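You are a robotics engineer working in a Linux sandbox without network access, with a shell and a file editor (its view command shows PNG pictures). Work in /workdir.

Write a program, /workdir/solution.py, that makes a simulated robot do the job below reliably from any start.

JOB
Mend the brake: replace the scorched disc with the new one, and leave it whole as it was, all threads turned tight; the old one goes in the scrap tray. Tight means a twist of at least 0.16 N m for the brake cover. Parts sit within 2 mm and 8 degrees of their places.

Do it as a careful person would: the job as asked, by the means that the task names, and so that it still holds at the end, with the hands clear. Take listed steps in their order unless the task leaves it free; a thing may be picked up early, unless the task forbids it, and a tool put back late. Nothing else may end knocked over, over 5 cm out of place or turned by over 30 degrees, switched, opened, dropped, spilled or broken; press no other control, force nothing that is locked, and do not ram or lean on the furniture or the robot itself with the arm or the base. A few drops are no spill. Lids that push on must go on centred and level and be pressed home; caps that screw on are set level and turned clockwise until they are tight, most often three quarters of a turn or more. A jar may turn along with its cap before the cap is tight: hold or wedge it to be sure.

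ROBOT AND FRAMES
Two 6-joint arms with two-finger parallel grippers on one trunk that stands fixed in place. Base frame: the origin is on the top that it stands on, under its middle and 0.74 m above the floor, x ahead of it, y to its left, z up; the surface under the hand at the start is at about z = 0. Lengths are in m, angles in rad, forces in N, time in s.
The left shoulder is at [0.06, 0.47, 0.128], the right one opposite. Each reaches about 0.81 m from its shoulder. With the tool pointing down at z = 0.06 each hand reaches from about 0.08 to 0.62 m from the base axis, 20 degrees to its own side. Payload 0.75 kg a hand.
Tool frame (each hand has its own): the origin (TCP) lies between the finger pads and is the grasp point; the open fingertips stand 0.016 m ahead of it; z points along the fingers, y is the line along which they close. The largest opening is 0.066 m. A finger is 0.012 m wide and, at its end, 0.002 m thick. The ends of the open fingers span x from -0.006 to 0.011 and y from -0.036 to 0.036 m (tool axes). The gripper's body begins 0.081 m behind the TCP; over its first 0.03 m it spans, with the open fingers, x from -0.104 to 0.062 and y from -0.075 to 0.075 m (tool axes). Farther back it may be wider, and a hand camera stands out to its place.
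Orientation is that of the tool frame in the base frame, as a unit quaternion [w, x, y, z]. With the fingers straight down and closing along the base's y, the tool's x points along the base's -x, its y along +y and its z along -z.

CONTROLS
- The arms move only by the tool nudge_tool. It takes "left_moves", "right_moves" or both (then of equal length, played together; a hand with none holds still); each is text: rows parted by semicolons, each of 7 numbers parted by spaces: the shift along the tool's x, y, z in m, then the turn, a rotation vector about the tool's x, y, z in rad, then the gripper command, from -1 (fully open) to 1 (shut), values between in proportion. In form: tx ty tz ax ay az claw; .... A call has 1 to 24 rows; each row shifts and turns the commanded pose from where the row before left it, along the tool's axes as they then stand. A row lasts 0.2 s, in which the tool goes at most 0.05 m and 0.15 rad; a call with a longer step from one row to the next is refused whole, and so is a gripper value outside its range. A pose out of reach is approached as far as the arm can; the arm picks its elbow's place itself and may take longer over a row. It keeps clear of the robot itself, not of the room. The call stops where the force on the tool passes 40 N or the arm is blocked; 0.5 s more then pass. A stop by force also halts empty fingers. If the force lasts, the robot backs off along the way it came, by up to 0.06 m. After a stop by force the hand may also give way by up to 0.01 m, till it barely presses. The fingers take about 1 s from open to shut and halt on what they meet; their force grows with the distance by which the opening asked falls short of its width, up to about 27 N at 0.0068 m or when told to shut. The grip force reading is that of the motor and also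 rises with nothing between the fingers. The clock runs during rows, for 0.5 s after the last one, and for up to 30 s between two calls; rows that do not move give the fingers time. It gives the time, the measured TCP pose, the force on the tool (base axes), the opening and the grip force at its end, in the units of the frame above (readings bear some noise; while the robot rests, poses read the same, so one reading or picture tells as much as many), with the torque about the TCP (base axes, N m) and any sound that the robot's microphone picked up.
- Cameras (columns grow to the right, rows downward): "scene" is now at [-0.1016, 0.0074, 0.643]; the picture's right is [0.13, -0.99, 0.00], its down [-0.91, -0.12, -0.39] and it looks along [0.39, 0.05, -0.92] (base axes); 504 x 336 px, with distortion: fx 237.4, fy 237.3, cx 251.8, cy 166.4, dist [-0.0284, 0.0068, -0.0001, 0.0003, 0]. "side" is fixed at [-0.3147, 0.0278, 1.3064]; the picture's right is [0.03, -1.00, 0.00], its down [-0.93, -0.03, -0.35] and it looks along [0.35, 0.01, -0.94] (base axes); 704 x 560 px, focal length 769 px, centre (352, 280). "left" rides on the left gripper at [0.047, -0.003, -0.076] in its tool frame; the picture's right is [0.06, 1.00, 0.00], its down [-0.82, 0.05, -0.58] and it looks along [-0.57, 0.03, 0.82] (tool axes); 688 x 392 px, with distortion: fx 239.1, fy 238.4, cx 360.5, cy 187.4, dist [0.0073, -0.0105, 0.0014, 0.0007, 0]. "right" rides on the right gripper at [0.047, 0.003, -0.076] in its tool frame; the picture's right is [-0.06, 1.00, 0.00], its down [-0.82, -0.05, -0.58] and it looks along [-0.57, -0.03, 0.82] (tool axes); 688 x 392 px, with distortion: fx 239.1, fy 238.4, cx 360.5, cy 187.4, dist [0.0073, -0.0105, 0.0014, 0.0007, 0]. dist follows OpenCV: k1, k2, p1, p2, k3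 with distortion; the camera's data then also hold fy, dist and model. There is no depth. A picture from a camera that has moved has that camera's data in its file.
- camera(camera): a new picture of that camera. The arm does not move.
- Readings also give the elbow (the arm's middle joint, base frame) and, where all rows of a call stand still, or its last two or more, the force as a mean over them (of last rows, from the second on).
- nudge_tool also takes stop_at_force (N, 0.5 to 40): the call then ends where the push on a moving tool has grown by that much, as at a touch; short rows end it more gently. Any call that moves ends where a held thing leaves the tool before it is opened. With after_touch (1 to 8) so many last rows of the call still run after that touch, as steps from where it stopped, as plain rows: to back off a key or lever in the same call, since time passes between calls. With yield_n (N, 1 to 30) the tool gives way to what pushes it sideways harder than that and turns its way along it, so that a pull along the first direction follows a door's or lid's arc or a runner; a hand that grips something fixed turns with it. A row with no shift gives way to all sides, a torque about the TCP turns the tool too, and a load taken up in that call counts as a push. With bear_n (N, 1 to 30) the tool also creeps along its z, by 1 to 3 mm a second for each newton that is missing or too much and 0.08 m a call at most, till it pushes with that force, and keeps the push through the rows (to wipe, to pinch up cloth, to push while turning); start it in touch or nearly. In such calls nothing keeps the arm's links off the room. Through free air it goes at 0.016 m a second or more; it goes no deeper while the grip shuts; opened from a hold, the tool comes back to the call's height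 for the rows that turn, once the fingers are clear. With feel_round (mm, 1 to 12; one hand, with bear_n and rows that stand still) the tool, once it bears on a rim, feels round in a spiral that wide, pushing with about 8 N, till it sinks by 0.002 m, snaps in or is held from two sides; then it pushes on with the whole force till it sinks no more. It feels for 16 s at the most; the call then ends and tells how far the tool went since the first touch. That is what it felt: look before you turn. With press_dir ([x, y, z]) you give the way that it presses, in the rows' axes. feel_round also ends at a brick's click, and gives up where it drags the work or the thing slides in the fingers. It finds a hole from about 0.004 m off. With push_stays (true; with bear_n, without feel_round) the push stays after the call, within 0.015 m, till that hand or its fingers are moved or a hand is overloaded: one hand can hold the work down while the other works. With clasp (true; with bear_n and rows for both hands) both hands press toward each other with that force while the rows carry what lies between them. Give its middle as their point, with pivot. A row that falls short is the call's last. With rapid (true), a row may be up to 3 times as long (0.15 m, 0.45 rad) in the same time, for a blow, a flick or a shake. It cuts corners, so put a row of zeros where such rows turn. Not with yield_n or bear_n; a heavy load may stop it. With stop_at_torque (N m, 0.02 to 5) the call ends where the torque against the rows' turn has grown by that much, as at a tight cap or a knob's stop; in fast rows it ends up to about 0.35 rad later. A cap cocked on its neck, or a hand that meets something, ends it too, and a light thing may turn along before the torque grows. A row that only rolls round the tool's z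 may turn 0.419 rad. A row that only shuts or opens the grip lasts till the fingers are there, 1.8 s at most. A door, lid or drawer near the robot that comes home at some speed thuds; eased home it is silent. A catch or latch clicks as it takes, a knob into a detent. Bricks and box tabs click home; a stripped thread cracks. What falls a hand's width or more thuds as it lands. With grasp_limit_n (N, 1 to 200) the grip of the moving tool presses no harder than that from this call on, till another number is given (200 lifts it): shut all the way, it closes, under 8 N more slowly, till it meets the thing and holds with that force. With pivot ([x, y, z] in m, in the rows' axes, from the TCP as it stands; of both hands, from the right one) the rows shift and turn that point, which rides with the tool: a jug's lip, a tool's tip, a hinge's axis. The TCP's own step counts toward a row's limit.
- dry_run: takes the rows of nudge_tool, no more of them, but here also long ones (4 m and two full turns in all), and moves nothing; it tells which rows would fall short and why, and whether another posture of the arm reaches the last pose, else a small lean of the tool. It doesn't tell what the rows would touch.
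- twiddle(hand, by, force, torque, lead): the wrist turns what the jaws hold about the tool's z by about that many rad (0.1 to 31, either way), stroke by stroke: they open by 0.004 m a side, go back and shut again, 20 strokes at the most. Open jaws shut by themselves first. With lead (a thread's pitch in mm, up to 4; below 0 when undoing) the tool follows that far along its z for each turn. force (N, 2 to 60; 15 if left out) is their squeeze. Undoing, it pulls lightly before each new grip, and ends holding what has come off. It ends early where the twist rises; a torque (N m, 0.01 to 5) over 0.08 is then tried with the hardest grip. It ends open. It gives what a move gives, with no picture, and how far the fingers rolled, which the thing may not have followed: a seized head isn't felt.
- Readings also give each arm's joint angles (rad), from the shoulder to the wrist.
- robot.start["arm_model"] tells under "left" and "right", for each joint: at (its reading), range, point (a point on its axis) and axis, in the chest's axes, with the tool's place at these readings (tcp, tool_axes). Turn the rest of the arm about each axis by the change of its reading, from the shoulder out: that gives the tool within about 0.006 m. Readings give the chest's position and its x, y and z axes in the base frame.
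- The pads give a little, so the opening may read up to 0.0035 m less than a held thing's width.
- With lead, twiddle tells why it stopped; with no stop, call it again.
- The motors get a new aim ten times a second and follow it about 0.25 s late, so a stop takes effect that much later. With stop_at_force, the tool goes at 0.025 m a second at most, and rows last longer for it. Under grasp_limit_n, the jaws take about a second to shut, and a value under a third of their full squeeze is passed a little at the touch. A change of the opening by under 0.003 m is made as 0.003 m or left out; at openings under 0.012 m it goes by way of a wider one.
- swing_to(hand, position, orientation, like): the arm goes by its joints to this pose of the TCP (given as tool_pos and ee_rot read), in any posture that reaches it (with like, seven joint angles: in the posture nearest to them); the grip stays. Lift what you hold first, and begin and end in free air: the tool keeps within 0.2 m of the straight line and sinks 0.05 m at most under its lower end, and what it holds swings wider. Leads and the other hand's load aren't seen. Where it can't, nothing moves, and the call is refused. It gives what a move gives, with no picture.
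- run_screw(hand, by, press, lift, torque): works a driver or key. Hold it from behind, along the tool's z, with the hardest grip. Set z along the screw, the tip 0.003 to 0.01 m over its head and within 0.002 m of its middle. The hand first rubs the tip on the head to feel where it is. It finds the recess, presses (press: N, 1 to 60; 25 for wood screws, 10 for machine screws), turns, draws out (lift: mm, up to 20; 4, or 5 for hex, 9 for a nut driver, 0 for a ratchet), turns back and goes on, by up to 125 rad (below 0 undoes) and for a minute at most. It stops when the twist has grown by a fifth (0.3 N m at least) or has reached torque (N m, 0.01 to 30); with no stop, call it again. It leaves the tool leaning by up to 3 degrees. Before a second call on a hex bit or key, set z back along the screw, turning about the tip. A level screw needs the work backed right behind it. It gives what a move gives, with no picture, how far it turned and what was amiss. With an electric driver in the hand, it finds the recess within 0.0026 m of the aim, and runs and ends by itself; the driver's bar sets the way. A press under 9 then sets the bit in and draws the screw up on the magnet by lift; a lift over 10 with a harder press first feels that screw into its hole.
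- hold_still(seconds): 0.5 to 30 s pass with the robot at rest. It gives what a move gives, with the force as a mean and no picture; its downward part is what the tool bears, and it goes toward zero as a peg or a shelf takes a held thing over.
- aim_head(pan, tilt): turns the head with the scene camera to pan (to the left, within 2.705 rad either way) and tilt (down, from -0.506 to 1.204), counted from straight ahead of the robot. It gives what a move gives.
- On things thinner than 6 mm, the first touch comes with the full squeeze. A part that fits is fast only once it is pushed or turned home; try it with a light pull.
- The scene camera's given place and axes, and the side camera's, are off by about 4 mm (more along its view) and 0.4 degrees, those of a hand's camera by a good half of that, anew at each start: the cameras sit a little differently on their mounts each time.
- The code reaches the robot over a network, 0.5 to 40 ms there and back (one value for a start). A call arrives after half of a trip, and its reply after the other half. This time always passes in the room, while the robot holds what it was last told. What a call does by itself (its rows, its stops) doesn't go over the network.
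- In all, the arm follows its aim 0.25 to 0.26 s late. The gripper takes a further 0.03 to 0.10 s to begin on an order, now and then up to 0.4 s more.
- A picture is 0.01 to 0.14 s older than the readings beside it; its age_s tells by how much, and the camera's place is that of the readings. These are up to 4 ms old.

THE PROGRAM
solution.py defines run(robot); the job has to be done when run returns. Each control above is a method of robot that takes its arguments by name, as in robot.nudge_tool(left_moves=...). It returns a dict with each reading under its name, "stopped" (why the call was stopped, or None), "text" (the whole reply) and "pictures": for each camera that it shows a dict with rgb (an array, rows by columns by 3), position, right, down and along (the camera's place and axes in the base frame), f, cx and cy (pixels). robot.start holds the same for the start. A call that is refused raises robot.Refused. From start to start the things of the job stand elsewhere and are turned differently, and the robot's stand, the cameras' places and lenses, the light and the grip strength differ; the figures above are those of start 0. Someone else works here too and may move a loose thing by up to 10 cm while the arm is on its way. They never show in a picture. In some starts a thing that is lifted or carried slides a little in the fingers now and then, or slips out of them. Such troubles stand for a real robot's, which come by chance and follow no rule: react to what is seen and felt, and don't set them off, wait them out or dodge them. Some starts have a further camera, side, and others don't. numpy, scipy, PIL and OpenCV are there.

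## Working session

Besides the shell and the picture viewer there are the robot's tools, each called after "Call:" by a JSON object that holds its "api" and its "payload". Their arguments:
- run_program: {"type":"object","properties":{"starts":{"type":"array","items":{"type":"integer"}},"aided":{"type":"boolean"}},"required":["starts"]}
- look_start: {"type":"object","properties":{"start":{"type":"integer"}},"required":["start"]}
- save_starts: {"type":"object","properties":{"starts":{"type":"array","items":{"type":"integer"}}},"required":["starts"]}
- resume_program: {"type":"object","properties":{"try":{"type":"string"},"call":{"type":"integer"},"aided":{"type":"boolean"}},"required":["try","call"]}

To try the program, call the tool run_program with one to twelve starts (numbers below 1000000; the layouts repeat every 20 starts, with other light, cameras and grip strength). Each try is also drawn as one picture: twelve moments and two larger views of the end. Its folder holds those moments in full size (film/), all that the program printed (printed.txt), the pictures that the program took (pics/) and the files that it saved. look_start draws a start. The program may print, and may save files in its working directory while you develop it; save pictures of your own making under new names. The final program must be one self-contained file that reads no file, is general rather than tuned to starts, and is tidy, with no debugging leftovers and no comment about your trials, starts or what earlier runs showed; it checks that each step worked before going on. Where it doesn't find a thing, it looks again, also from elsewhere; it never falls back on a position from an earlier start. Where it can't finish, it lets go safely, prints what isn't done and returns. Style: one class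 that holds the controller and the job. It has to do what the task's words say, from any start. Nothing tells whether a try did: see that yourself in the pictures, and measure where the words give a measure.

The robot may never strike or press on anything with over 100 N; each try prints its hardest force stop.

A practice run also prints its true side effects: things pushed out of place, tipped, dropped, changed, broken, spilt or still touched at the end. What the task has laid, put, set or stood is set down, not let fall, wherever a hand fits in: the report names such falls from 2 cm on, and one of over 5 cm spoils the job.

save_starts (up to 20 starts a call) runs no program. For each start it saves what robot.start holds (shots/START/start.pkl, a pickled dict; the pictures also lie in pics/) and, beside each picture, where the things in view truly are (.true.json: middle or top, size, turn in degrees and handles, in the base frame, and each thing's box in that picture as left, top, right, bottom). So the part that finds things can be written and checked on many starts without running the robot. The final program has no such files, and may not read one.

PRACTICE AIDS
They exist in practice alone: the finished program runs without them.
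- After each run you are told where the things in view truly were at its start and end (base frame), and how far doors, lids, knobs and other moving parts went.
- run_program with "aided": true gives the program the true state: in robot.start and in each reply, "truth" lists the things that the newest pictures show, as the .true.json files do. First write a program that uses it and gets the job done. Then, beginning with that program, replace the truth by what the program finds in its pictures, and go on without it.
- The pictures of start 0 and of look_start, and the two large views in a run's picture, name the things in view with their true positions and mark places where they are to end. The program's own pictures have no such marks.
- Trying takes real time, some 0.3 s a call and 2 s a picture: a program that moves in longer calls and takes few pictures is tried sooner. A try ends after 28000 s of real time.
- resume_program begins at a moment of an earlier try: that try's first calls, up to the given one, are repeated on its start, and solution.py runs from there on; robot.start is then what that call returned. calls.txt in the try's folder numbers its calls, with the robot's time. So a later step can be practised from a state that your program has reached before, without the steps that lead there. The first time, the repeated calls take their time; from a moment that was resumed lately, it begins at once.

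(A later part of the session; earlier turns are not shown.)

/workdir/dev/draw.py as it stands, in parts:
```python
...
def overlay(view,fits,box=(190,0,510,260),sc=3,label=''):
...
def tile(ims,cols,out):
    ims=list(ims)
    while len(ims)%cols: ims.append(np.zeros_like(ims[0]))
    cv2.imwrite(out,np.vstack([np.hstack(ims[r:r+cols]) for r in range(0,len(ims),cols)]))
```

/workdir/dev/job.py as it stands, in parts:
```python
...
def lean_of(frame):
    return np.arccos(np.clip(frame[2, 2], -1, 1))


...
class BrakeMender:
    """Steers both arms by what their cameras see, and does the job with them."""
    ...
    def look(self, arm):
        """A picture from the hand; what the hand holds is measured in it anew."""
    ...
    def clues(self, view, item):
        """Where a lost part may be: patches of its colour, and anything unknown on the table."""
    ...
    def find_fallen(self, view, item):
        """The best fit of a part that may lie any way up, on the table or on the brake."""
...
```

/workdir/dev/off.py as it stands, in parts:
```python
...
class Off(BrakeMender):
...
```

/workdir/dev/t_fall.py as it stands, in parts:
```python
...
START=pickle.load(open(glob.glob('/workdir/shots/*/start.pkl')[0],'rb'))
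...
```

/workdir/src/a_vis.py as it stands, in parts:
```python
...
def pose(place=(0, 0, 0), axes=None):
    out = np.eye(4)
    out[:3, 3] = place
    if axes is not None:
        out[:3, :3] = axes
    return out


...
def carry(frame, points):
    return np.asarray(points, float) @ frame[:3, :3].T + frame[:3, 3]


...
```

```bash
cd /workdir; sed -n 1,240p src/d_job.py
```

```text
    # Handling

    def over(self, item, height, yaw):
        """The hand spot that far above its hold on an upright part."""
        return spots_of(item.pose[:3, 3] + [0, 0, item.hold + height], yaw)

    def holding(self, arm, frame):
        """The tool pose that puts what the hand holds at a frame."""
        return frame @ inv(arm.grip)

    def hang(self, arm, pitch=0.0):
        """How far what the hand holds reaches below the TCP."""
        return -lowest(arm.load, hand_at(spots_of([0, 0, 0], 0.0, pitch)) @ arm.grip)

    def hardship(self, arm, spots, skip=(), width=0.0):
        """What speaks against each hand spot: little room, little reach and much turning."""
        cramp = (0.03 - self.room(arm, spots, skip, width)).clip(0) / 0.01
        stretch = (0.03 - reach_left(arm, spots)).clip(0) / 0.01
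        return cramp ** 2 + stretch ** 2 + 0.05 * np.abs(spots - self.spot(arm))[:, 3:].sum(1)

    def best_yaw(self, arm, place, yaws, cost, skip=()):
        return yaws[np.argmin(cost + self.hardship(arm, spots_of(place, yaws), skip))]

    def plan_grasp(self, arm, item):
        """The best way to take a loose part."""
        return min((self.plan_pinch(arm, item, hold) for hold in (item.top, item.under)), key=lambda plan: plan.cost)

    def plan_pinch(self, arm, item, hold):
        """The best hand spot for a pinch. A part that stands is taken from straight above, where there
        is room, and so that the fingers will come down beside the brake's pins. One that lies is taken
        so that the hand can turn it up, or at least on to its side."""
        axis = item.pose[:3, 2]
        if abs(axis[2]) > 0.985:
            yaws = yaw_of(item.pose) + np.radians(np.arange(-450, 450, 15))
        else:
            yaws = np.arctan2(axis[1], axis[0]) + np.pi * np.arange(-3, 4)
        spots = spots_of([0, 0, 0], yaws[:, None], np.radians(np.arange(-50, 41, 10))).reshape(-1, 5)
        axes = hand_at(spots)[:, :3, :3]
        slant = np.arctan2(-axes[:, :, 0] @ axis, -axes[:, :, 2] @ axis)
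        pads = np.c_[0.003 * np.abs(np.sin(slant)) * (hold is item.top), np.full((len(spots), 2), [hold.aside, PAD])]
        spots[:, :3] = carry(item.pose, [0, 0, hold.height]) - (axes @ pads[..., None])[..., 0]
        cost = np.maximum(*(self.hardship(arm, drawn_back(spots, back), [item], hold.width + 0.02) for back in (0, 0.05)))
        cost += 1000 * ((np.abs(slant) < hold.slants[0]) | (np.abs(slant) > hold.slants[1]))
        square = (spots[:, 4] == 0) & (item.site == "table")
        skew = np.abs(wrap(spots[:, 3] - yaw_of(item.pose), item.period)) if item.period else 0.0
        lean = least_lean(slant) * (item is not self.old_disc)
        righting = np.where(lean < item.steady, (lean / 0.8) ** 2, 7 + ((lean - item.side) / 0.1).clip(0, 2) ** 2)
        cost += np.where(square, skew ** 2 + 100 * (skew > 1), 3 + spots[:, 4] ** 2 + righting)
        for missed in arm.misses:
            cost += 3 * np.exp(-(((spots - missed) / [0.03, 0.03, 0.03, 0.6, 0.25]) ** 2).sum(1))
        best = cost.argmin()
        return SimpleNamespace(spot=spots[best], cost=cost[best], pinch=hold, square=square[best])

    def brake_yaw(self, arm, height, offset=0.0, period=np.pi):
        yaws = yaw_of(self.brake.pose) + offset + period * np.arange(-6, 7)
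        skew = wrap(yaws - yaw_of(self.brake.pose), np.pi)
        place = np.r_[self.brake.pose[:2, 3], height]
        return self.best_yaw(arm, place, yaws, skew ** 2 + 0.1 * np.abs(yaws), [self.brake, *self.stack])

    def go_to_brake(self, arm, height, yaw):
        if arm.at_brake is not None:
            arm.shift, arm.twist = arm.at_brake
        for back in (0.0, 0.02, 0.04):
            place = np.r_[self.brake.pose[:2, 3], height] + back * np.array([np.cos(yaw), np.sin(yaw), 1])
            self.travel(arm, spots_of(place, yaw))
            try:
                return self.sight_brake(arm)
            except RuntimeError:
                if back > 0.03:
                    raise

    def close_on(self, arm, item, spot, hold, square=True):
        self.settle(arm, hand_at(spot), 0.001)
        self.set_jaws(arm, 0)
        arm.pinch, arm.square = hold, square
        if not self.holds(arm):
            self.set_jaws(arm, hold.width + 0.024)
            raise RuntimeError(f"the fingers missed the {item.name}")
        arm.load, arm.grip = item, inv(self.tool(arm)) @ item.pose
        arm.grip[1, 3] = (inv(hand_at(spot)) @ item.pose)[1, 3]

    def let_go(self, arm):
        """Open without pressing, first only a little, and draw the hand back clear."""
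        arm.load = None
        self.relax(arm)
        self.set_jaws(arm, arm.pinch.width + 0.01)
        self.move(arm, self.tool(arm) @ pose([0, 0, -0.028]), 0.012)
        self.set_jaws(arm, arm.pinch.width + 0.024)

    def pick_up(self, arm, item):
        """Take a loose part, following it if it has been moved. A grasp that fails is noted, so that
        another is tried next."""
        plan, back = self.plan_grasp(arm, item), 0.06
        self.set_jaws(arm, plan.pinch.width + 0.024)
        try:
            for _ in range(8):
                if back > 0.05:
                    self.travel(arm, drawn_back(plan.spot, back))
                else:
                    self.settle(arm, hand_at(drawn_back(plan.spot, back)), 0.002)
                if not self.sight_loose(arm, item):
                    self.lose(item)
                    raise RuntimeError(f"the {item.name} isn't where it was")
                aimed, plan = plan.spot, self.plan_grasp(arm, item)
                off, turned = np.linalg.norm(plan.spot[:3] - aimed[:3]), np.abs(plan.spot - aimed)[3:].max()
                if off < 0.006 and back < 0.05 and turned < 0.3:
                    break
                back = 0.028 if off < 0.025 and turned < 0.3 else 0.06
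            else:
                raise RuntimeError(f"the hand didn't come over the {item.name}")
            if abs(self.read(arm, "width") - plan.pinch.width - 0.02) > 0.008:
                self.set_jaws(arm, plan.pinch.width + 0.024)
            self.close_on(arm, item, plan.spot, plan.pinch, plan.square)
        except RuntimeError:
            arm.misses.append(plan.spot)
            raise
        item.site, arm.misses = "hand", []
        self.rise(arm, 0.025 if plan.square else 0.05)
        self.look(arm)

    def grasp_on_brake(self, arm, item, yaw):
        self.set_jaws(arm, item.top.width + 0.024)
        self.go_to_brake(arm, item.pose[2, 3] + item.hold + 0.04, yaw)
        self.settle(arm, hand_at(self.over(item, 0.026, yaw)), 0.002)
        if not self.sight_seated(self.sight_brake(arm), item):
            self.lose(item)
            raise RuntimeError(f"the {item.name} isn't seen on the brake")
        self.close_on(arm, item, self.over(item, 0, yaw), item.top)

    def lift_off(self, arm, item):
        """Draw the uppermost part off the brake."""
        if item is self.cover:
            self.unscrew(arm)
        else:
            self.grasp_on_brake(arm, item, self.brake_yaw(arm, item.seat + item.hold))
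        self.stack.remove(item)
        item.site = "hand"
        self.rise(arm, item.entry[0] + 0.014 - item.pose[2, 3], 4)
        self.look(arm)

    def stroke(self, arm):
        """The widest range of yaw through which the hand is free to turn the cover."""
        yaws = np.arange(-6.3, 6.3, 0.05)
        spots = self.over(self.cover, 0, yaws)
        free = (self.room(arm, spots, [self.brake, *self.stack]) > 0.008) & (reach_left(arm, spots) > 0.02)
        run = max(np.split(yaws, np.flatnonzero(~free)), key=len)
        if len(run) < 12:
            raise RuntimeError("there is no room to turn the cover")
        return run[1], run[-1]

    def comes_free(self, arm):
        """Pull lightly at what the hand holds; tells whether it gives."""
        start = self.tool(arm)
        arm.strain = np.zeros(6)
        self.move(arm, pose([0, 0, 0.008]) @ start)
        if self.tool(arm)[2, 3] - start[2, 3] > 0.004:
            return True
        self.relax(arm)
        return False

    def unscrew(self, arm):
        low, high = self.stroke(arm)
        for _ in range(int(45 / (high - low)) + 1):
            self.grasp_on_brake(arm, self.cover, low)
            self.relax(arm)
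            self.roll(arm, high - low)
            if self.comes_free(arm):
                return
            self.let_go(arm)
            self.roll(arm, low - high)
        raise RuntimeError("the cover doesn't come off")

    def set_down(self, arm, spot):
        """Lower what the hand holds till it stands, with the hand at about this spot, and let go."""
        item = arm.load
        self.settle(arm, hand_at(spot + [0, 0, 0.012, 0, 0]), 0.003)
        if not self.lower(arm, hand_at(spot - [0, 0, 0.02, 0, 0]), 8):
            raise RuntimeError(f"the {item.name} found nothing to stand on")
        item.site = "table" if arm.square else "askew"
        if arm.square:
            item.pose = level([*item.pose[:2, 3], 0, yaw_of(item.pose)])
        self.let_go(arm)

    def parking(self, arm, near):
        """A hand spot at which the held part stands up, or else lies on its side, where the table is
        bare and there is room to take it up again."""
        item = arm.load
        slant = np.arctan2(-arm.grip[0, 2], -arm.grip[2, 2])
        stands = least_lean(slant) < item.steady + 0.05
        pitch = 0.0 if arm.square else np.clip(np.sign(slant) * item.side * (not stands) - slant, *PITCHES)
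        grid = np.stack(np.meshgrid(np.arange(-0.04, 0.45, 0.02), np.arange(-0.38, 0.39, 0.02), 0), -1).reshape(-1, 3)
        bare = paint_mask(self.overview, TABLE)
        for angle in np.arange(8) * np.pi / 4:
            rim = grid + (item.radius + 0.02) * np.array([np.cos(angle), np.sin(angle), 0])
            grid = grid[sample(bare, project(self.overview, carry(inv(self.overview.pose), rim))) > 0]
        if not len(grid):
            raise RuntimeError(f"there is no place to put the {item.name}")
        yaws = np.arange(-2, 3) * np.pi / 2
        spots = spots_of(grid[:, None] + [0, 0, self.hang(arm, pitch)], yaws, pitch).reshape(-1, 5)
        gap = self.gaps(spots[:, :3] * [1, 1, 0], [item]) - item.radius
        reach = reach_left(arm, spots + [0, 0, 0.06, 0, 0])
        cost = np.hypot(*(spots[:, :2] - near).T) + 0.02 * np.abs(spots[:, 3]) + 4 * ((0.065 if stands else 0.11) - gap).clip(0)
        cost += 10 * (0.035 - self.room(arm, spots)).clip(0) + 10 * (0.03 - reach).clip(0)
        return spots[cost.argmin()]

    def park(self, arm, near=None):
        item = arm.load
        spot = self.parking(arm, self.brake.pose[:2, 3] + [0, 0.1 * arm.side] if near is None else near)
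        self.travel(arm, spot + [0, 0, 0.03, 0, 0])
        self.look(arm)
        self.set_down(arm, spot)
        if not arm.square:
            self.move(arm, self.tool(arm) @ pose([0, 0, -0.03]))
        if not (arm.square and self.sight_loose(arm, item)):
            self.lose(item)

    def scrap(self, arm):
        """Set the scorched disc down in the middle of the tray."""
        item, height = arm.load, 0.11
        floor = np.array([0, 0, self.hang(arm) + 0.004])
        for _ in range(6):
            place = self.tray.pose[:3, 3] + floor
            yaws = np.radians(np.arange(-360, 360, 10.0))
            skew = wrap(yaws - yaw_of(self.tray.pose) - np.pi / 2, np.pi)
            yaw = self.best_yaw(arm, place, yaws, 2 * skew ** 2, [self.tray])
            self.travel(arm, spots_of(place + [-0.012 * np.cos(yaw), -0.012 * np.sin(yaw), height], yaw))
            if not self.sight_loose(arm, self.tray):
                self.survey([self.tray])
            off = np.hypot(*(self.tray.pose[:2, 3] - place[:2]))
            if off < 0.012 and self.spot(arm)[2] < place[2] + 0.08:
                break
            height = 0.05 if off < 0.03 else 0.11
        else:
            raise RuntimeError("the hand didn't come over the tray")
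        self.set_down(arm, spots_of(self.tray.pose[:3, 3] + floor, yaw))
        self.rise(arm, 0.03)
        if not self.sight_scrap(self.look(arm)):
            self.lose(item)
```

```bash
cd /workdir; sed -n 241,480p src/d_job.py; cat dev/debug.py dev/final.sh dev/build.sh dev/t_fall.py dev/sol_job.py dev/sol_drop.py dev/ed.py
```

```text
    def line_up(self, arm, frame, within):
        """Bring what the hand holds to a frame over the brake, checking by sight."""
        for _ in range(4):
            self.settle(arm, self.holding(arm, frame), within)
            self.sight_brake(arm)
            miss = step_between(frame, arm.load.pose)
            if np.hypot(*miss[:2]) < within + 0.0003 and np.abs(miss[3:]).max() < 0.02:
                return

    def put_on(self, arm):
        """Lower the held part on to the brake till it lies in its place, and let go."""
        item = arm.load
        offset = wrap(self.spot(arm)[3] - yaw_of(item.pose), item.period) if item.period else 0.0
        yaw = self.brake_yaw(arm, item.seat + item.hold, offset, item.period or np.pi)
        self.go_to_brake(arm, item.entry[0] + item.hold + 0.018, yaw)
        turned = yaw_of(item.pose)
        if item.period:
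            turned -= wrap(turned - yaw_of(self.brake.pose), item.period)
        foot = level([*self.brake.pose[:2, 3], 0, turned])
        for _ in range(4):
            self.line_up(arm, pose([0, 0, item.entry[0] + 0.008]) @ foot, 0.001)
            self.line_up(arm, pose([0, 0, item.entry[1] + 0.004]) @ foot, 0.0005)
            self.lower(arm, self.holding(arm, pose([0, 0, item.seat - 0.006]) @ foot), 12, 0.007)
            self.sight_brake(arm)
            if item.pose[2, 3] < item.seat + item.slack:
                break
            self.relax(arm)
            self.rise(arm, item.entry[0] + 0.008 - item.pose[2, 3], 2)
        else:
            raise RuntimeError(f"the {item.name} doesn't go down into its place")
        self.let_go(arm)
        self.stack.append(item)
        item.site = "brake"
        if not self.sight_seated(self.sight_brake(arm), item) or item.pose[2, 3] > item.seat + item.slack:
            self.lose(item)
            raise RuntimeError(f"the {item.name} doesn't lie in its place")

    def tighten(self, arm):
        """Turn the cover home in strokes, the last bit slowly, until the twist is well over what is asked."""
        low, high = self.stroke(arm)
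        for _ in range(int(45 / (high - low)) + 1):
            self.grasp_on_brake(arm, self.cover, high)
            self.move(arm, pose([0, 0, -0.003]) @ self.tool(arm))
            rising = self.roll(arm, low - high, 0.2, stop_at_torque=0.16)
            while rising and self.spot(arm)[3] > low and self.read(arm, "ft_torque")[2] < TIGHT:
                self.roll(arm, -0.04)
            tight = rising and self.read(arm, "ft_torque")[2] >= TIGHT
            self.let_go(arm)
            if tight and self.sight_seated(self.sight_brake(arm), self.cover) and self.cover.pose[2, 3] < self.cover.seat + 0.0015:
                self.tight = True
                return
            self.roll(arm, high - self.spot(arm)[3])
        raise RuntimeError("the cover doesn't get tight")

    # Finding lost parts

    def lose(self, item):
        item.site = "lost"
        if item in self.stack:
            self.stack.remove(item)

    def seek_on_brake(self, arm, item):
        """Look whether a lost part lies in its place on the brake."""
        self.set_jaws(arm, OPENING)
        self.go_to_brake(arm, item.entry[0] + item.hold + 0.04, self.brake_yaw(arm, item.seat + item.hold))
        view = self.sight_brake(arm)
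        last, item.pose = item.pose, self.brake.pose @ pose([0, 0, item.seat + item.slack / 2])
        if self.sight_seated(view, item) and item.pose[2, 3] < item.seat + item.slack:
            self.stack.append(item)
            item.site = "brake"
        else:
            item.pose = last

    def hover(self, place):
        """Bring an open hand over a place, to look at it; returns its arm, if one gets there."""
        place = np.r_[place[:2], 0.19 if np.hypot(*(place - self.brake.pose[:3, 3])[:2]) < 0.07 else 0.13]
        arm = max(self.arms, key=lambda arm: self.margin(arm, place) - 0.5 * np.linalg.norm(self.spot(arm)[:3] - place))
        yaws = np.radians(np.arange(-360, 360, 30))
        offs = np.array([[0, 0, 0], [0, 0, 0.05], [0.04, 0, 0], [-0.04, 0, 0], [0, 0.04, 0], [0, -0.04, 0]])
        spots = spots_of(place + offs[:, None], yaws).reshape(-1, 5)
        cost = self.hardship(arm, spots, width=OPENING) + 30 * np.linalg.norm(spots[:, :3] - place, axis=1)
        if self.room(arm, spots, width=OPENING)[cost.argmin()] < 0.005:
            return None
        self.set_jaws(self.use(arm), OPENING)
        self.travel(arm, spots[cost.argmin()])
        return arm

    def scan(self, item, place):
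        """Look for a lost part from above a place, and again from right above what shows there; tells
        whether it was seen."""
        arm = self.hover(place)
        if arm is None:
            return False
        view = self.look(arm)
        if item is self.old_disc and self.sight_scrap(view):
            return True
        fit = self.find_fallen(view, item)
        arm = fit.score > 0.4 and self.hover(carry(fit.pose, [0, 0, item.height / 2]))
        return bool(arm) and self.sight_loose(arm, item)

    def seek(self, item):
        """Find a lost part: from the hand where it was last, then wherever the head sees something that
        may be it, and then from the hand all around."""
        last = item.pose[:3, 3]
        arm = min(self.arms, key=lambda arm: np.linalg.norm(self.spot(arm)[:3] - last))
        if np.hypot(*(last - self.brake.pose[:3, 3])[:2]) < 0.08:
            self.attempt(self.seek_on_brake, self.use(arm), item)
        if item.site != "lost" or self.scan(item, last):
            return
        for view in self.overviews():
            if any(self.scan(item, place) for place in self.clues(view, item)[:4]):
                return
        ring = [0.1 * np.array([np.cos(angle), np.sin(angle), 0]) for angle in np.arange(6) * np.pi / 3]
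        around = [last + off for off in ring] + [self.brake.pose[:3, 3] + off for off in [0 * last] + ring]
        if not any(self.scan(item, place) for place in around):
            raise RuntimeError(f"the {item.name} isn't to be seen")

    # The job

    def prepare(self):
        for arm in self.arms:
            view = make_view(self.robot.start["pictures"][arm.name])
            mount = inv(view.pose) @ self.read_pose(arm)
            first = fit_fingers(view, mount, self.read(arm, "width"))
            self.stand_by(arm)
            second = fit_fingers(self.picture(arm.name), mount, self.read(arm, "width"))
            arm.mount = max(first, second, key=lambda fit: fit[1])[0]
        self.survey([self.leaflet, self.brake, self.tray, self.new_disc])
        for item in self.stack:
            item.pose, item.site = self.brake.pose @ pose([0, 0, item.seat]), "brake"

    def use(self, arm):
        for other in self.arms:
            if other is not arm:
                self.stand_by(other)
        return arm

    def margin(self, arm, *places):
        """How easily the hand comes over all these places, in m."""
        places = np.array([[*place[:2], 0.12] for place in places])
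        off = places - arm.points[1]
        return reach_left(arm, spots_of(places, np.arctan2(off[:, 1], off[:, 0]))).min()

    def nearest(self, *places):
        return max(self.arms, key=lambda arm: self.margin(arm, *places))

    def bring(self, item, put, goal):
        """Take a part with the arm that is best placed, and put it away. It is set down on the way
        if the hand holds it askew, or if only the other arm reaches its goal."""
        arm = next((arm for arm in self.arms if arm.load is item), None)
        here, there = item.pose[:3, 3], goal.pose[:3, 3]
        if arm is None and item in self.stack:
            arm = self.nearest(here, there)
            self.lift_off(self.use(arm if self.margin(arm, here) > 0 else self.nearest(here)), item)
        elif arm is None:
            costs = [self.plan_grasp(arm, item).cost - 10 * self.margin(arm, here, there)
                     + 3 * (self.margin(arm, there) < 0) for arm in self.arms]
            self.pick_up(self.use(self.arms[np.argmin(costs)]), item)
        elif self.margin(arm, there) < 0:
            self.park(arm, self.brake.pose[:2, 3] * [0.5, 0])
        elif arm.square or item is self.old_disc:
            put(arm)
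        else:
            self.park(arm)

    def step(self):
        """Do what is next to be done; tells whether there was anything."""
        whole = [self.new_disc, self.magnet, self.cover]
        held = [arm.load for arm in self.arms if arm.load is not None]
        lost, askew = ([item for item in (*whole, self.old_disc) if item.site == site] for site in ("lost", "askew"))
        if lost:
            self.seek(lost[0])
            if lost[0].site == "askew":
                self.survey([self.tray])
        elif held or askew or self.stack != whole[:len(self.stack)]:
            item = (held or askew or self.stack)[-1]
            if item is self.old_disc:
                self.bring(item, self.scrap, self.tray)
            else:
                fits = self.stack + [item] == whole[:len(self.stack) + 1]
                self.bring(item, self.put_on if fits else self.park, self.brake)
        elif self.old_disc.site != "tray":
            self.bring(self.old_disc, self.scrap, self.tray)
        elif self.stack != whole:
            self.bring(whole[len(self.stack)], self.put_on, self.brake)
        elif not self.tight:
            self.tighten(self.use(self.nearest(self.brake.pose[:3, 3])))
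        else:
            return False
        return True

    def recover(self):
        """After a setback, take the hands out of the work."""
        for arm in self.arms:
            if arm.load in self.stack:
                self.let_go(arm)
            elif self.spot(arm)[2] < 0.18:
                self.relax(arm)
                self.rise(arm, 0.03, 2)

    def attempt(self, action, *arguments):
        """Run an action; tells whether it went through."""
        try:
            action(*arguments)
        except (RuntimeError, self.robot.Refused) as trouble:
            print("Setback:", trouble)
            return False
        return True

    def work(self):
        if self.cover.pose is None:
            self.prepare()
        while self.readings["time_s"] < PATIENCE and self.step():
            pass

    def retire(self, arm):
        """Set down what the hand still holds, and take the hand out of the way."""
        if arm.load is not None:
            self.park(arm)
        self.stand_by(arm)

    def mend(self):
        for _ in range(SETBACKS):
            if self.attempt(self.work):
                break
            self.attempt(self.recover)
        for arm in self.arms:
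            if not self.attempt(self.retire, arm):
                self.attempt(self.retire, arm)
        undone = [f"the {item.name} isn't in the brake" for item in (self.new_disc, self.magnet, self.cover)
                  if item not in self.stack]
        undone += ["the scorched disc isn't in the scrap tray"] * (self.old_disc.site != "tray")
        undone += ["the cover isn't tight"] * (not self.tight)
        print("Not done: " + "; ".join(undone) if undone else "The brake is mended.")
import sys, pickle, time, traceback, os
sys.path.insert(0,'/workdir/dev')
from job import *
from draw import overlay
np.set_printoptions(precision=1,suppress=True,linewidth=200,sign=' ')
DOWN=np.diag([-1.0,1,-1,1])
NAMES={'cover':'brake cover','magnet':'brake magnet','scorched disc':'scorched disc','new disc':'disc','tray':'scrap tray'}
class Enough(Exception): pass
class Rec:
    """robot proxy that counts calls"""
    def __init__(s,robot): s.r=robot; s.start=robot.start; s.Refused=robot.Refused; s.n=0; s.t0=time.time(); s.truth={}; s.last=robot.start
    def __getattr__(s,k):
        f=getattr(s.r,k)
        def g(**a):
            s.n+=1
            if s.n>900 or time.time()-s.t0>1300: raise Enough('practice limit')
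            r=f(**a)
            for t in r.get('truth') or []: s.truth[t['name']]=t
            if k=='camera': s.pic=r['pictures'][a['camera']]
            return r
        return g
class Debug(BrakeMender):
    mute=False; KEEP=('tight',); depth=0; quiet=('move','send','shift_joints'); SAVE=True
    def __init__(s,robot):
        super().__init__(Rec(robot)); s.f=open('log.txt','a'); s.j=open('joints.txt','a'); s.t0=time.time(); s.fits=[]; s.view=None; os.makedirs('o',exist_ok=True)
    def log(s,*a):
        print('%4d'%s.robot.n,'  '*s.depth,*a,file=s.f,flush=True)
    def tr(s,item):
        t=s.robot.truth.get(NAMES.get(item.name))
        return '' if not t else 'T(%s y%s t%s)'%(' '.join('%d'%round(1000*x) for x in t['centre']),t['yaw'],t.get('tilt'))
    def rel(s,P):
        o=step_between(s.brake.pose,P) if s.brake.pose is not None else np.zeros(6)
        B=inv(s.brake.pose)@P if s.brake.pose is not None else P
        return '%s tilt%s yaw %.1f'%(B[:3,3]*1000,np.degrees(B[:2,2])*np.sign(B[2,2]),np.degrees(yaw_of(B)))
    def flush(s):
        if s.view is not None and s.SAVE:
            v=s.view; best={}
            for n,f in s.fits:
                if n not in best or f.score>best[n].score: best[n]=f
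            H,W=v.hidden.shape
            im=overlay(v,list(best.values()),box=(0,0,W,H) if W<600 else (170,0,550,300),sc=2,label='%d '%s.vn+' '.join('%s %.2f'%(n,f.score) for n,f in best.items()))
            cv2.imwrite('o/%04d.jpg'%s.vn,im)
        s.view=None; s.fits=[]
    def picture(s,camera):
        s.flush(); v=super().picture(camera); s.view=v; s.vn=s.robot.n
        arm=[a for a in s.arms if a.name==camera]
        if s.SAVE: pickle.dump(dict(pic=s.robot.pic,r={k:x for k,x in s.readings.items() if k not in('pictures','text')},truth=dict(s.robot.truth),state=s.state()),open('o/%04d.pkl'%s.vn,'wb'))
        return v
    def fit(s,view,item,frame,cov,search=0,start=None):
        f=super().fit(view,item,frame,cov,search,start); s.fits.append((item.name,f))
        if view.hidden.shape[1]>600 and not s.mute: s.log('fit',item.name,'s%d'%search,'%.2f n%d'%(f.score,f.count),s.rel(f.pose),s.tr(item))
        return f
    def correct(s,arm,view,change):
        super().correct(arm,view,change)
        s.log('err',arm.shift*1000,np.degrees(turn_of(arm.twist)),'tool',s.rel(s.tool(arm)@DOWN),*(('load',s.rel(arm.load.pose),'grip',arm.grip[:3,3]*1000,np.degrees(arm.grip[:2,2])) if arm.load else ()))
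    def send(s,arm,rows,**o):
        try: return super().send(arm,rows,**o)
        finally:
            r=s.readings; n=arm.name
            s.log('>',n[0],len(rows),s.rel(s.tool(arm)@DOWN),'F',np.array(r.get(n+'_mean force',r[n+'_wrist_force'])),'Mz %.2f'%r[n+'_ft_torque'][2],'w %.1f'%(1000*r[n+'_width']),'st',s.strain(arm)*1000,s.tr(arm.load) if arm.load else '',r['stopped'] or '',r.get('sound') or r.get('sounds') or '')
    def shift_joints(s,arm,change,pace=0.03):
        b=s.joints(arm); p=arm.play.copy()
        super().shift_joints(arm,change,pace)
        print(s.robot.n,arm.name[0],sys._getframe(2).f_code.co_name,*np.round(1000*np.r_[p,change,s.joints(arm)-b],2),file=s.j,flush=True)
    def measure_load(s,arm,view):
        n=len(s.fits); s.mute=True; super().measure_load(arm,view); s.mute=False
        s.log('load',arm.load.name,'%.2f/%.2f'%(s.fits[n][1].score,max(f.score for _,f in s.fits[n:])),s.rel(arm.load.pose),s.tr(arm.load))
    def find_fallen(s,view,item):
        n=len(s.fits); s.mute=True; f=super().find_fallen(view,item); s.mute=False
        if f.score>0:
            s.log('fallen',item.name,'of %d: %.2f n%d lean %.0f low %.1f mid'%(len(s.fits)-n,f.score,f.count,np.degrees(lean_of(f.pose)),1000*lowest(item,f.pose)),1000*carry(f.pose,[0,0,item.height/2]),s.tr(item))
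            s.fits=s.fits[:n]+[(item.name+'*',f)]
        else: s.log('fallen',item.name,'none',s.tr(item))
        return f
    def plan_grasp(s,arm,item):
        p=super().plan_grasp(arm,item)
        s.log('plan',arm.name,item.name,item.site,p.spot[:3]*1000,np.degrees(p.spot[3:]),'cost %.2f w%.0f'%(p.cost,1000*p.pinch.width),'room %.0f'%(1000*s.room(arm,p.spot[None],[item],p.pinch.width+0.02)[0]),p.square); return p
    def parking(s,arm,near):
        p=super().parking(arm,near); s.log('parking',p[:3]*1000,np.degrees(p[3:]),'room %.0f'%(1000*s.room(arm,p[None])[0])); return p
    def state(s):
        return dict(arms=s.arms,things=s.things,stack=s.stack,**{k:getattr(s,k) for k in getattr(s,'KEEP',()) if hasattr(s,k)})
    def save(s,tag):
        pickle.dump({**s.state(),'overview':s.overview},open('state_%d_%s.pkl'%(s.robot.n,tag),'wb'))
    def restore(s,path):
        d=pickle.load(open(path,'rb')); fresh=make_things()
        for k,v in d.items(): setattr(s,k,v)
        for a,b in zip(s.things,fresh):
            for k,v in vars(b).items():
                if k not in('pose','site'): setattr(a,k,v)
        s.brake, s.tray, s.leaflet, s.cover, s.magnet, s.old_disc, s.new_disc = s.things
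        if s.overview is None: s.overview=pickle.load(open([f for f in __import__('glob').glob(os.path.dirname(path)+'/../state_*')][0],'rb'))['overview']
    def guarded(s,f):
        try: f()
        except Exception:
            s.log(traceback.format_exc()); print(traceback.format_exc()[-600:])
        finally:
            s.flush(); print('calls',s.robot.n,'real %.0f'%(time.time()-s.t0))
def _wrap(name):
    base=getattr(BrakeMender,name)
    def f(s,*a,**k):
        if name in('step',): s.save(name)
        s.log('==',name,*[x.name for x in a if hasattr(x,'name')],'t=%.0f'%s.readings['time_s']); s.depth+=1
        try:
            r=base(s,*a,**k)
            if isinstance(r,(bool,np.bool_,float,tuple)): s.log('->',r)
            return r
        except RuntimeError as e:
            if not getattr(e,'told',0): s.log('!!',e); e.told=1
            raise
        finally: s.depth-=1
    setattr(Debug,name,f)
for n in 'prepare survey step bring seek scan seek_on_brake sight_scrap lift_off unscrew pick_up grasp_on_brake close_on let_go set_down park scrap put_on tighten line_up lower settle travel comes_free sight_seated sight_loose stroke recover'.split():
    if hasattr(BrakeMender,n): _wrap(n)
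#!/bin/bash
cd /workdir; dev/build.sh; (cat src/0_doc.py dev/job.py; printf '\n\ndef run(robot):\n    BrakeMender(robot).mend()\n') > solution.py; python3 -m py_compile solution.py; wc -l solution.py
#!/bin/bash
cd /workdir; cat src/[a-d]_*.py > dev/job.py; python3 -m py_compile dev/job.py
import sys; sys.path.insert(0,'/workdir/dev')
from off import *
import re
NAMES={'cover':'brake cover','magnet':'brake magnet','scorched disc':'scorched disc','new disc':'disc'}
def run(path,name,ims=None,keep=False):
    o=Off(path); o.fixtures=BrakeMender(type('R',(),{'start':START})).fixtures
    item=[t for t in o.things if t.name==name][0]; item.site=item.site if keep else 'lost'; o.arm.load=None
    if item in o.stack: o.stack.remove(item)
    view=o.look(o.arm); t=time.time(); cl=o.clues(view,item); f=o.find_fallen(view,item); t=time.time()-t
    T=o.truth.get(NAMES[name])
    s='%s %-13s T%3d c%d n%d %.1fs '%(path[5:-4],name,T['tilt'],len(cl),len(o.fits),t)
    if f.score>0:
        c=carry(f.pose,[0,0,item.height/2]); L=np.degrees(lean_of(f.pose))
        s+='-> lean %3d sc %.2f n%3d m %.2f low %5.1f d%s'%(L,f.score,f.count,o.merit(item,f),1000*lowest(item,f.pose),1000*(c-T['centre']))
        rest=[g for _,g in o.fits if g.pose[:3,2]@f.pose[:3,2]<0.9]
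        if rest:
            g=max(rest,key=lambda g:o.merit(item,g)); s+=' | 2nd lean %3d sc %.2f m %.2f'%(np.degrees(lean_of(g.pose)),g.score,o.merit(item,g))
        if abs(L-T['tilt'])>12 or f.score<0.6: s+=' BAD'
        if ims is not None: ims.append(overlay(view,[f],box=(220,0,500,220),sc=1,label='%s %d/%d %.2f'%(path[-8:-4],L,T['tilt'],f.score)))
    else: s+=' NONE'
    print(s,flush=True)
START=pickle.load(open(glob.glob('/workdir/shots/*/start.pkl')[0],'rb'))
if __name__=='__main__':
    ims=[]
    for d in sorted(glob.glob(sys.argv[1])):
        for l in open(d+'/log.txt'):
            m=re.match(r'\s*(\d+)\s+SHOT (cover|magnet|new disc|scorched disc)',l)
            if m: run('%s/o/%04d.pkl'%(d,int(m.group(1))),m.group(2),ims)
    tile(ims,6,'/workdir/v/m.png')
import sys; sys.path.insert(0,'/workdir/dev')
from debug import *
import job; job.SETBACKS=4
def run(robot):
    d=Debug(robot); d.guarded(d.mend)
import sys; sys.path.insert(0,'/workdir/dev')
from tip import *
import job; job.SETBACKS=9
def run(robot):
    d=Dropper(robot); d.guarded(d.mend)
class F:
    def __init__(s,n): s.p='/workdir/src/'+{'a':'a_vis','b':'b_things','c':'c_job','d':'d_job'}[n]+'.py'; s.t=open(s.p).read()
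    def sub(s,a,b,n=1):
        assert s.t.count(a)==n,(a,s.t.count(a)); s.t=s.t.replace(a,b); return s
    def cut(s,a,b,new):
        i=s.t.index(a); j=s.t.index(b,i) if b else len(s.t); s.t=s.t[:i]+new+s.t[j:]; return s
    def save(s): open(s.p,'w').write(s.t)
```

```bash
cd /workdir; cat dev/off.py dev/tip.py dev/ev.sh dev/lg.sh dev/draw.py; ls runs | grep -E '^02[2-8]' | tr '\n' ' '
```

```text
"""offline replay of a saved picture"""
import sys,pickle,glob,time
sys.path.insert(0,'/workdir/dev')
from job import *
from draw import overlay,tile
np.set_printoptions(precision=1,suppress=True,linewidth=200,sign=' ')
class Fake:
    def __init__(s,pic): s.pic=pic
    def camera(s,camera): return {'pictures':{camera:s.pic}}
class Off(BrakeMender):
        d=pickle.load(open(path,'rb')); s.d=d; s.robot=Fake(d['pic']); s.readings=d['r']; s.truth=d['truth']
        for k,v in d['state'].items(): setattr(s,k,v)
        for a,b in zip(s.things,make_things()):
            for k,v in vars(b).items():
                if k not in('pose','site'): setattr(a,k,v)
        s.brake, s.tray, s.leaflet, s.cover, s.magnet, s.old_disc, s.new_disc = s.things
        p=np.array(d['pic']['position']); s.arm=min(s.arms,key=lambda a:np.linalg.norm(np.array(d['r'][a.name+'_tool_pos'])-p))
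        s.fits=[]
    def fit(s,view,item,*a,**k):
        f=super().fit(view,item,*a,**k); s.fits.append((item.name,f)); s.view=view; return f
    def rel(s,P):
        B=inv(s.brake.pose)@P
        return '%s tilt%s yaw %.1f'%(B[:3,3]*1000,np.degrees(B[:2,2])*np.sign(B[2,2]),np.degrees(yaw_of(B)))
    def draw(s,label='',box=(170,0,550,300),sc=2):
        best={}
        for n,f in s.fits:
            if n not in best or f.score>best[n].score: best[n]=f
        return overlay(s.view,list(best.values()),box=box,sc=sc,label=label+' '+' '.join('%s %.2f'%(n,f.score) for n,f in best.items()))
from debug import *
class Tipper(Debug):
    def tumble(s,arm,pitch,near=None,z=0.085):
        """practice only: turn the hand over and drop what it holds"""
        item=arm.load; arm.square=True
        sp=s.parking(arm,s.brake.pose[:2,3]+[-0.03,0.2*arm.side] if near is None else near)
        yaws=np.radians(np.arange(-270,270,15.))
        c=spots_of([*sp[:2],z],yaws,pitch)
        g=c[np.argmin(s.hardship(arm,c)+s.hardship(arm,c*[1,1,1,1,0.5]))]
        up=g*[1,1,1,1,0]+[0,0,0.03,0,0]
        s.travel(arm,up); s.move(arm,hand_at((up+g)/2)); s.move(arm,hand_at(g)); s.move(arm,hand_at(g))
        arm.load=None; s.set_jaws(arm,OPENING); s.send(arm,np.zeros((3,6)))
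        s.move(arm,hand_at((up+g)/2+[0,0,0.02,0,0])); s.move(arm,hand_at(up+[0,0,0.02,0,0]))
        s.lose(item); item.pose=level([*item.pose[:2,3],0,0])
    def shoot(s,arm,item):
        for k in range(2):
            s.look(arm); t=s.robot.truth.get(NAMES[item.name])
        s.log('TRUTH',t)
        c=np.array(t['centre'])
        if np.hypot(*(c-item.pose[:3,3])[:2])>0.2: return
        y0=s.spot(arm)[3]
        for h,dy in ((0.11,0),(0.075,1.5),(0.055,-1.5)):
            yaws=y0+dy+np.radians(np.arange(-360,360,15.)); pl=c+[0,0,h]
            y=s.best_yaw(arm,pl,yaws,wrap(yaws-y0-dy)**2)
            s.travel(arm,spots_of(pl,y)); s.look(arm); s.log('SHOT',item.name,s.robot.truth.get(NAMES[item.name]))
        item.pose=level([*c[:2],0,0]); item.site='table'
        s.rise(arm,0.04)
    def collect(s,pitch,grab):
        s.prepare()
        for item in (s.new_disc,s.cover,s.magnet,s.old_disc):
            if item is s.new_disc:
                s.bring(item,None,s.brake); arm=[a for a in s.arms if a.load][0]
            else:
                arm=s.use(s.arms[int(item is not s.magnet)]); s.lift_off(arm,item)
            s.tumble(arm,pitch); s.shoot(arm,item)
        for a in s.arms: s.stand_by(a)
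        s.call('aim_head',pan=0,tilt=1.15); s.picture('scene'); s.log('SHOT head')
        s.save('end')

class Flip(Tipper):
    """practice: each part is tipped over once on the open table, then has to be stood up again"""
    def right(s,item):
        for k in range(12):
            try:
                if item.site=='lost': s.seek(item)
                elif item.site=='table' : return s.log('RIGHTED',item.name,k,s.tr(item))
                else: s.bring(item,s.park,s.brake)
            except RuntimeError as e: s.log('SETBACK',e); s.recover()
        s.log('NOT RIGHTED',item.name,s.tr(item))
        for a in s.arms:
            if a.load: s.park(a)
    def go(s,pitch):
        s.prepare()
        for item in (s.new_disc,s.cover,s.magnet):
            if item is s.new_disc:
                s.bring(item,None,s.brake); arm=[a for a in s.arms if a.load][0]
            else:
                arm=s.use(s.nearest(s.brake.pose[:3,3])); s.lift_off(arm,item)
            s.tumble(arm,pitch,z=0.095); s.save('tipped'); s.right(item)

class Dropper(Debug):
    """practice only: opens the fingers now and then in the middle of a carry"""
    P=0.35; MOST=3; HIGH=0.05; drops=0
    def send(s,arm,rows,**o):
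        if not hasattr(s,'rng'): s.rng=np.random.default_rng(int(1e6*abs(s.robot.start['left_tool_pos'][0]+s.robot.start['right_tool_pos'][1])))
        f=sys._getframe(1); names=[]
        while f: names.append(f.f_code.co_name); f=f.f_back
        if arm.load is not None and 'travel' in names and arm.square and len(rows)>2 and s.drops<s.MOST and not getattr(s,'busy',0):
            k=int(s.rng.integers(0,len(rows)-1)); fr=s.tool(arm)
            for r in rows[:k+1]: fr=moved(fr,r)
            fr=fr@arm.grip
            if fr[2,3]>s.HIGH and s.rng.random()<s.P:
                s.drops+=1; item=arm.load
                text=";".join(" ".join(f"{v:.6f}" for v in (*r,-1 if i>=k else arm.claw)) for i,r in enumerate(list(rows[:k+3])))
                s.call("nudge_tool",**{f"{arm.name}_moves":text}); arm.claw=-1.0
                arm.play,arm.strain=np.zeros(6),np.zeros(6)
                item.pose=s.tool(arm)@arm.grip; arm.load=None; s.lose(item)
                s.log('!! DROP',item.name,s.rel(fr)); s.save('drop')
                raise RuntimeError(f"practice drop of the {item.name}")
        return super().send(arm,rows,**o)
#!/bin/bash
# ev.sh run [from] [to] : events
awk -v a=${2:-0} -v b=${3:-9999} '$1+0>=a && $1+0<=b' /workdir/runs/$1/log.txt | grep "!!\|fallen\|plan \|parking\|== seek\|== scan\|== park\|== put_on\|== scrap\|== lift_off\|== close_on\|sight_scrap" | sed 's/   */ /g; s/\[ /[/g; s/ \]/]/g; s/ t=[0-9]*//' | cut -c1-${4:-130}
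#!/bin/bash
# lg.sh run from to  (call numbers)
awk -v a=$2 -v b=$3 '$1+0>=a && $1+0<=b && $1 ~ /^[0-9]+$/' /workdir/runs/$1/log.txt | grep -v "== settle\|-> True\|== travel\|== sight" | sed 's/   */ /g; s/\[ /[/g; s/ \]/]/g; s/st \[-\?0\. -\?0\. -\?0\.\]//' | cut -c1-${4:-170}
import cv2, numpy as np
def overlay(view,fits,box=(190,0,510,260),sc=3,label=''):
    x0,y0,x1,y1=box
    im=cv2.resize(np.clip(view.rgb[y0:y1,x0:x1,::-1],0,255).astype(np.uint8),None,fx=sc,fy=sc,interpolation=cv2.INTER_CUBIC)
    m=cv2.resize(view.hidden[y0:y1,x0:x1],None,fx=sc,fy=sc,interpolation=cv2.INTER_NEAREST)
    cs,_=cv2.findContours(m,cv2.RETR_LIST,cv2.CHAIN_APPROX_SIMPLE); cv2.drawContours(im,cs,-1,(255,0,255),1)
    f=lambda p: tuple(int(v) for v in np.round((p-[x0,y0]+0.5)*sc-0.5))
    for r in fits:
        if not hasattr(r,'edge'): continue
        for p,t,e in zip(r.edge.pixels,r.trust,r.miss):
            cv2.circle(im,f(p),1,(0,255,0) if t>0.5 and abs(e)<1 else (0,255,255) if t>0.5 else (255,0,0),-1)
    cv2.putText(im,label,(3,14),0,0.5,(0,255,255),1)
    return im
def tile(ims,cols,out):
    ims=list(ims)
    while len(ims)%cols: ims.append(np.zeros_like(ims[0]))
    cv2.imwrite(out,np.vstack([np.hstack(ims[r:r+cols]) for r in range(0,len(ims),cols)]))
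024_start43 024_start44 024_start45 024_start46 024_start47 024_start48 025_start43 025_start44 025_start46 025_start48 026_start47 026_start49 026_start50 026_start51 026_start52 026_start53 026_start54 026_start55 026_start56 026_start57 026_start58 026_start59 027_start60 027_start61 027_start62 027_start63 027_start64 027_start65 027_start66 027_start67 027_start68 027_start69 028_start60 028_start62 028_start63 028_start65 028_start66 028_start68 028_start69 028_start70 028_start71 028_start72 
```

```bash
cd /workdir; grep -h -E 'fallen' runs/028_start63/log.txt | cut -c1-170 | head -30; echo; grep -h -E 'fallen' runs/028_start65/log.txt | cut -c1-170 | head -12
```

```text
 242        fallen cover of 40: 0.96 n54 lean 89 low -0.5 mid [163.6 -81.7  36.9] T(134 188 37 y21.0 t90)
 246          fallen cover of 20: 0.24 n48 lean 131 low -0.1 mid [ 148.7 -143.9   36.4] T(134 188 37 y21.0 t90)
 252        fallen cover of 40: 0.43 n39 lean 0 low -0.1 mid [ 129.9  186.7   31.4] T(134 188 37 y21.0 t90)
 255          fallen cover of 108: 0.48 n44 lean 0 low -1.2 mid [ 130.9  186.8   30.4] T(134 188 37 y21.0 t90)
 260        fallen cover none T(134 188 37 y21.0 t90)
 264        fallen cover of 40: 0.73 n61 lean 104 low 6.3 mid [ 499.8  296.2   45. ] T(134 188 37 y21.0 t90)
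 269          fallen cover none T(134 188 37 y21.0 t90)
 276        fallen cover of 128: 0.45 n42 lean 0 low -1.2 mid [ 130.8  186.4   30.4] T(134 188 37 y21.0 t90)
 279          fallen cover of 40: 0.44 n41 lean 0 low -0.9 mid [ 130.9  187.1   30.6] T(134 188 37 y21.0 t90)
 283        fallen cover none T(134 188 37 y21.0 t90)
 287        fallen cover of 40: 0.47 n40 lean 76 low -2.1 mid [-190.5 -326.1   41.1] T(134 188 37 y21.0 t90)
 290          fallen cover of 60: 0.84 n45 lean 81 low 1.4 mid [ 316.5 -113.3   42.6] T(134 188 37 y21.0 t90)
 298          fallen cover of 41: 0.94 n33 lean 85 low 0.1 mid [ 123.   187.2   39.5] T(134 188 37 y21.0 t90)
 304        fallen cover of 80: 0.42 n65 lean 84 low 5.9 mid [ 500.6  352.3   46.1] T(134 188 37 y21.0 t90)
 308          fallen cover none T(134 188 37 y21.0 t90)
 315        fallen cover of 40: 0.43 n40 lean 0 low -1.0 mid [ 130.7  186.7   30.6] T(134 188 37 y21.0 t90)
 318          fallen cover of 40: 0.42 n39 lean 0 low -1.5 mid [ 130.9  186.9   30.1] T(134 188 37 y21.0 t90)
 323        fallen cover none T(134 188 37 y21.0 t90)
 327        fallen cover of 40: 0.71 n63 lean 104 low 6.3 mid [ 497.7  294.1   45.1] T(134 188 37 y21.0 t90)
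 332          fallen cover none T(134 188 37 y21.0 t90)
 339        fallen cover of 40: 0.42 n39 lean 0 low -1.1 mid [ 130.5  186.7   30.5] T(134 188 37 y21.0 t90)
 342          fallen cover of 20: 0.42 n38 lean 0 low -1.3 mid [ 131.   186.6   30.3] T(134 188 37 y21.0 t90)
 346        fallen cover none T(134 188 37 y21.0 t90)
 350        fallen cover of 40: 0.41 n39 lean 77 low -5.6 mid [-188.6 -321.6   37.4] T(134 188 37 y21.0 t90)
 353          fallen cover of 60: 0.69 n56 lean 91 low 0.8 mid [315.6 -94.3  37.7] T(134 188 37 y21.0 t90)
 361          fallen cover of 21: 0.10 n8 lean 126 low 5.6 mid [177.6 -87.7  42.5] T(134 188 37 y21.0 t90)
 367        fallen cover of 20: 0.86 n42 lean 89 low -1.3 mid [181.1 -95.9  36. ] T(134 188 37 y21.0 t90)
 370          fallen cover of 40: 0.41 n43 lean 120 low 0.9 mid [ 149.8 -142.7   38.8] T(134 188 37 y21.0 t90)
 376        fallen cover of 40: 0.41 n54 lean 88 low -1.8 mid [ 127.3  185.1   35.9] T(134 188 37 y21.0 t90)
 379          fallen cover of 20: 0.47 n44 lean 0 low -1.7 mid [ 131.3  187.6   29.8] T(134 188 37 y21.0 t90)

  83        fallen cover of 12: 1.00 n104 lean 179 low 1.4 mid [  77.7 -125.5   32.9] T(75 -121 32 y173.0 t180)
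  86          fallen cover of 4: 0.97 n187 lean 179 low 0.9 mid [  80.8 -125.2   32.5] T(75 -121 32 y173.0 t180)
  94          fallen cover of 17: 0.93 n176 lean 177 low 3.7 mid [  61.2 -129.6   36. ] T(75 -121 32 y173.0 t180)
  96          fallen cover of 129: 0.82 n112 lean 179 low 0.9 mid [  61.3 -127.3   32.7] T(75 -121 32 y173.0 t180)
 114        fallen cover of 60: 0.93 n169 lean 88 low -1.3 mid [  13.  -179.5   36.5] T(0 -180 36 y-90.0 t90)
 117          fallen cover of 40: 0.88 n128 lean 88 low -1.1 mid [  10.6 -181.4   36.8] T(0 -180 36 y-90.0 t90)
 123          fallen cover of 13: 0.89 n88 lean 88 low -1.2 mid [  -0.4 -190.4   36.9] T(0 -180 36 y-90.0 t90)
 125          fallen cover of 41: 0.83 n77 lean 90 low -0.5 mid [   1.  -190.1   36.4] T(0 -180 36 y-90.0 t90)
 143        fallen cover of 8: 1.00 n84 lean 0 low 0.8 mid [  23.1 -212.1   32.4] T(12 -210 32 y-17.0 t0)
 146          fallen cover of 8: 1.00 n87 lean 0 low 1.0 mid [  22.9 -212.    32.5] T(12 -210 32 y-17.0 t0)
 166        fallen magnet of 40: 0.66 n42 lean 179 low -3.8 mid [ 186.4 -137.2   10.1] T(197 -131 19 y-84.0 t9)
 169          fallen magnet of 41: 0.57 n152 lean 2 low 2.7 mid [ 195.6 -136.9   17.3] T(197 -131 19 y-84.0 t9)
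```

```bash
cd /workdir; cat > /tmp/t1.py <<'E'
import sys; sys.path.insert(0,'/workdir/dev')
from t_fall import *
ims=[]
for n in (252,255,276,279,298,376):
    path='runs/028_start63/o/%04d.pkl'%n
    o=Off(path); o.fixtures=BrakeMender(type('R',(),{'start':START})).fixtures
    item=o.cover; item.site='lost'; o.arm.load=None
    view=o.look(o.arm); f=o.find_fallen(view,item)
    print(n,[np.round(1000*c) for c in o.clues(view,item)])
    fs=sorted([g for _,g in o.fits if 1.3<lean_of(g.pose)<1.9],key=lambda g:-g.score)[:4]
    for g in fs: print('   %.2f n%d lean %.0f head %.0f'%(g.score,g.count,np.degrees(lean_of(g.pose)),np.degrees(np.arctan2(g.pose[1,2],g.pose[0,2]))),1000*carry(g.pose,[0,0,.032]))
    ims.append(overlay(view,fs[:1],box=(200,0,520,260),sc=2,label=str(n)))
tile(ims,3,'v/m.png')
print(o.truth['brake cover'])
E
python3 /tmp/t1.py
```

```text
252 [array([ 132.,  185.,   32.]), array([151., -40.,  32.])]
   0.31 n40 lean 89 head -80 [ 125.5  184.8   36.2]
   0.30 n50 lean 76 head 139 [ 125.6  193.4   21.8]
   0.26 n35 lean 96 head 100 [ 130.7  186.6   34.8]
   0.26 n38 lean 89 head -3 [ 128.4  194.7   30.6]
255 [array([ 132.,  186.,   32.]), array([ 149.,  124.,   32.])]
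   0.31 n43 lean 90 head 41 [ 125.3  190.7   39.1]
   0.25 n25 lean 81 head -90 [ 152.2  116.9   40.7]
   0.25 n33 lean 88 head -87 [ 123.1  184.3   35.8]
   0.24 n35 lean 95 head -46 [ 127.6  186.6   35.9]
276 [array([ 132.,  184.,   32.]), array([145., -42.,  32.]), array([ 172.,  130.,   32.])]
   0.32 n32 lean 89 head -92 [ 170.   123.9   40.4]
   0.29 n36 lean 89 head -83 [ 125.8  185.2   36.5]
   0.25 n34 lean 87 head 4 [ 126.3  192.9   35.9]
   0.24 n34 lean 94 head -177 [ 120.2  190.8   31.5]
279 [array([150., -51.,  32.]), array([ 132.,  186.,   32.])]
   0.30 n42 lean 89 head 42 [ 126.1  191.    37.6]
   0.29 n16 lean 84 head 46 [151.3 -52.6  48.5]
   0.29 n38 lean 94 head 99 [ 129.9  187.2   36.2]
   0.26 n33 lean 90 head -83 [ 125.2  184.8   35.2]
298 [array([ 131.,  203.,   32.]), array([ 177., -129.,   32.])]
   1.00 n14 lean 90 head 1 [ 127.5  188.8   35.6]
   1.00 n17 lean 91 head 45 [ 127.2  190.8   39.9]
   0.94 n33 lean 85 head -81 [ 123.   187.2   39.5]
   0.69 n25 lean 97 head -49 [ 125.9  188.7   37.9]
376 [array([ 132.,  184.,   32.]), array([150., -40.,  32.])]
   0.41 n54 lean 88 head -77 [ 127.3  185.1   35.9]
   0.33 n40 lean 90 head 43 [ 126.5  189.4   38.4]
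   0.32 n41 lean 98 head 104 [ 130.3  186.8   34.5]
   0.31 n51 lean 75 head 138 [ 126.1  193.6   22.6]
{'name': 'brake cover', 'centre': [0.134, 0.188, 0.037], 'size': [0.074, 0.074, 0.064], 'yaw': 21.0, 'tilt': 90, 'foot_top_z': [-0.01, 0.083]}
```

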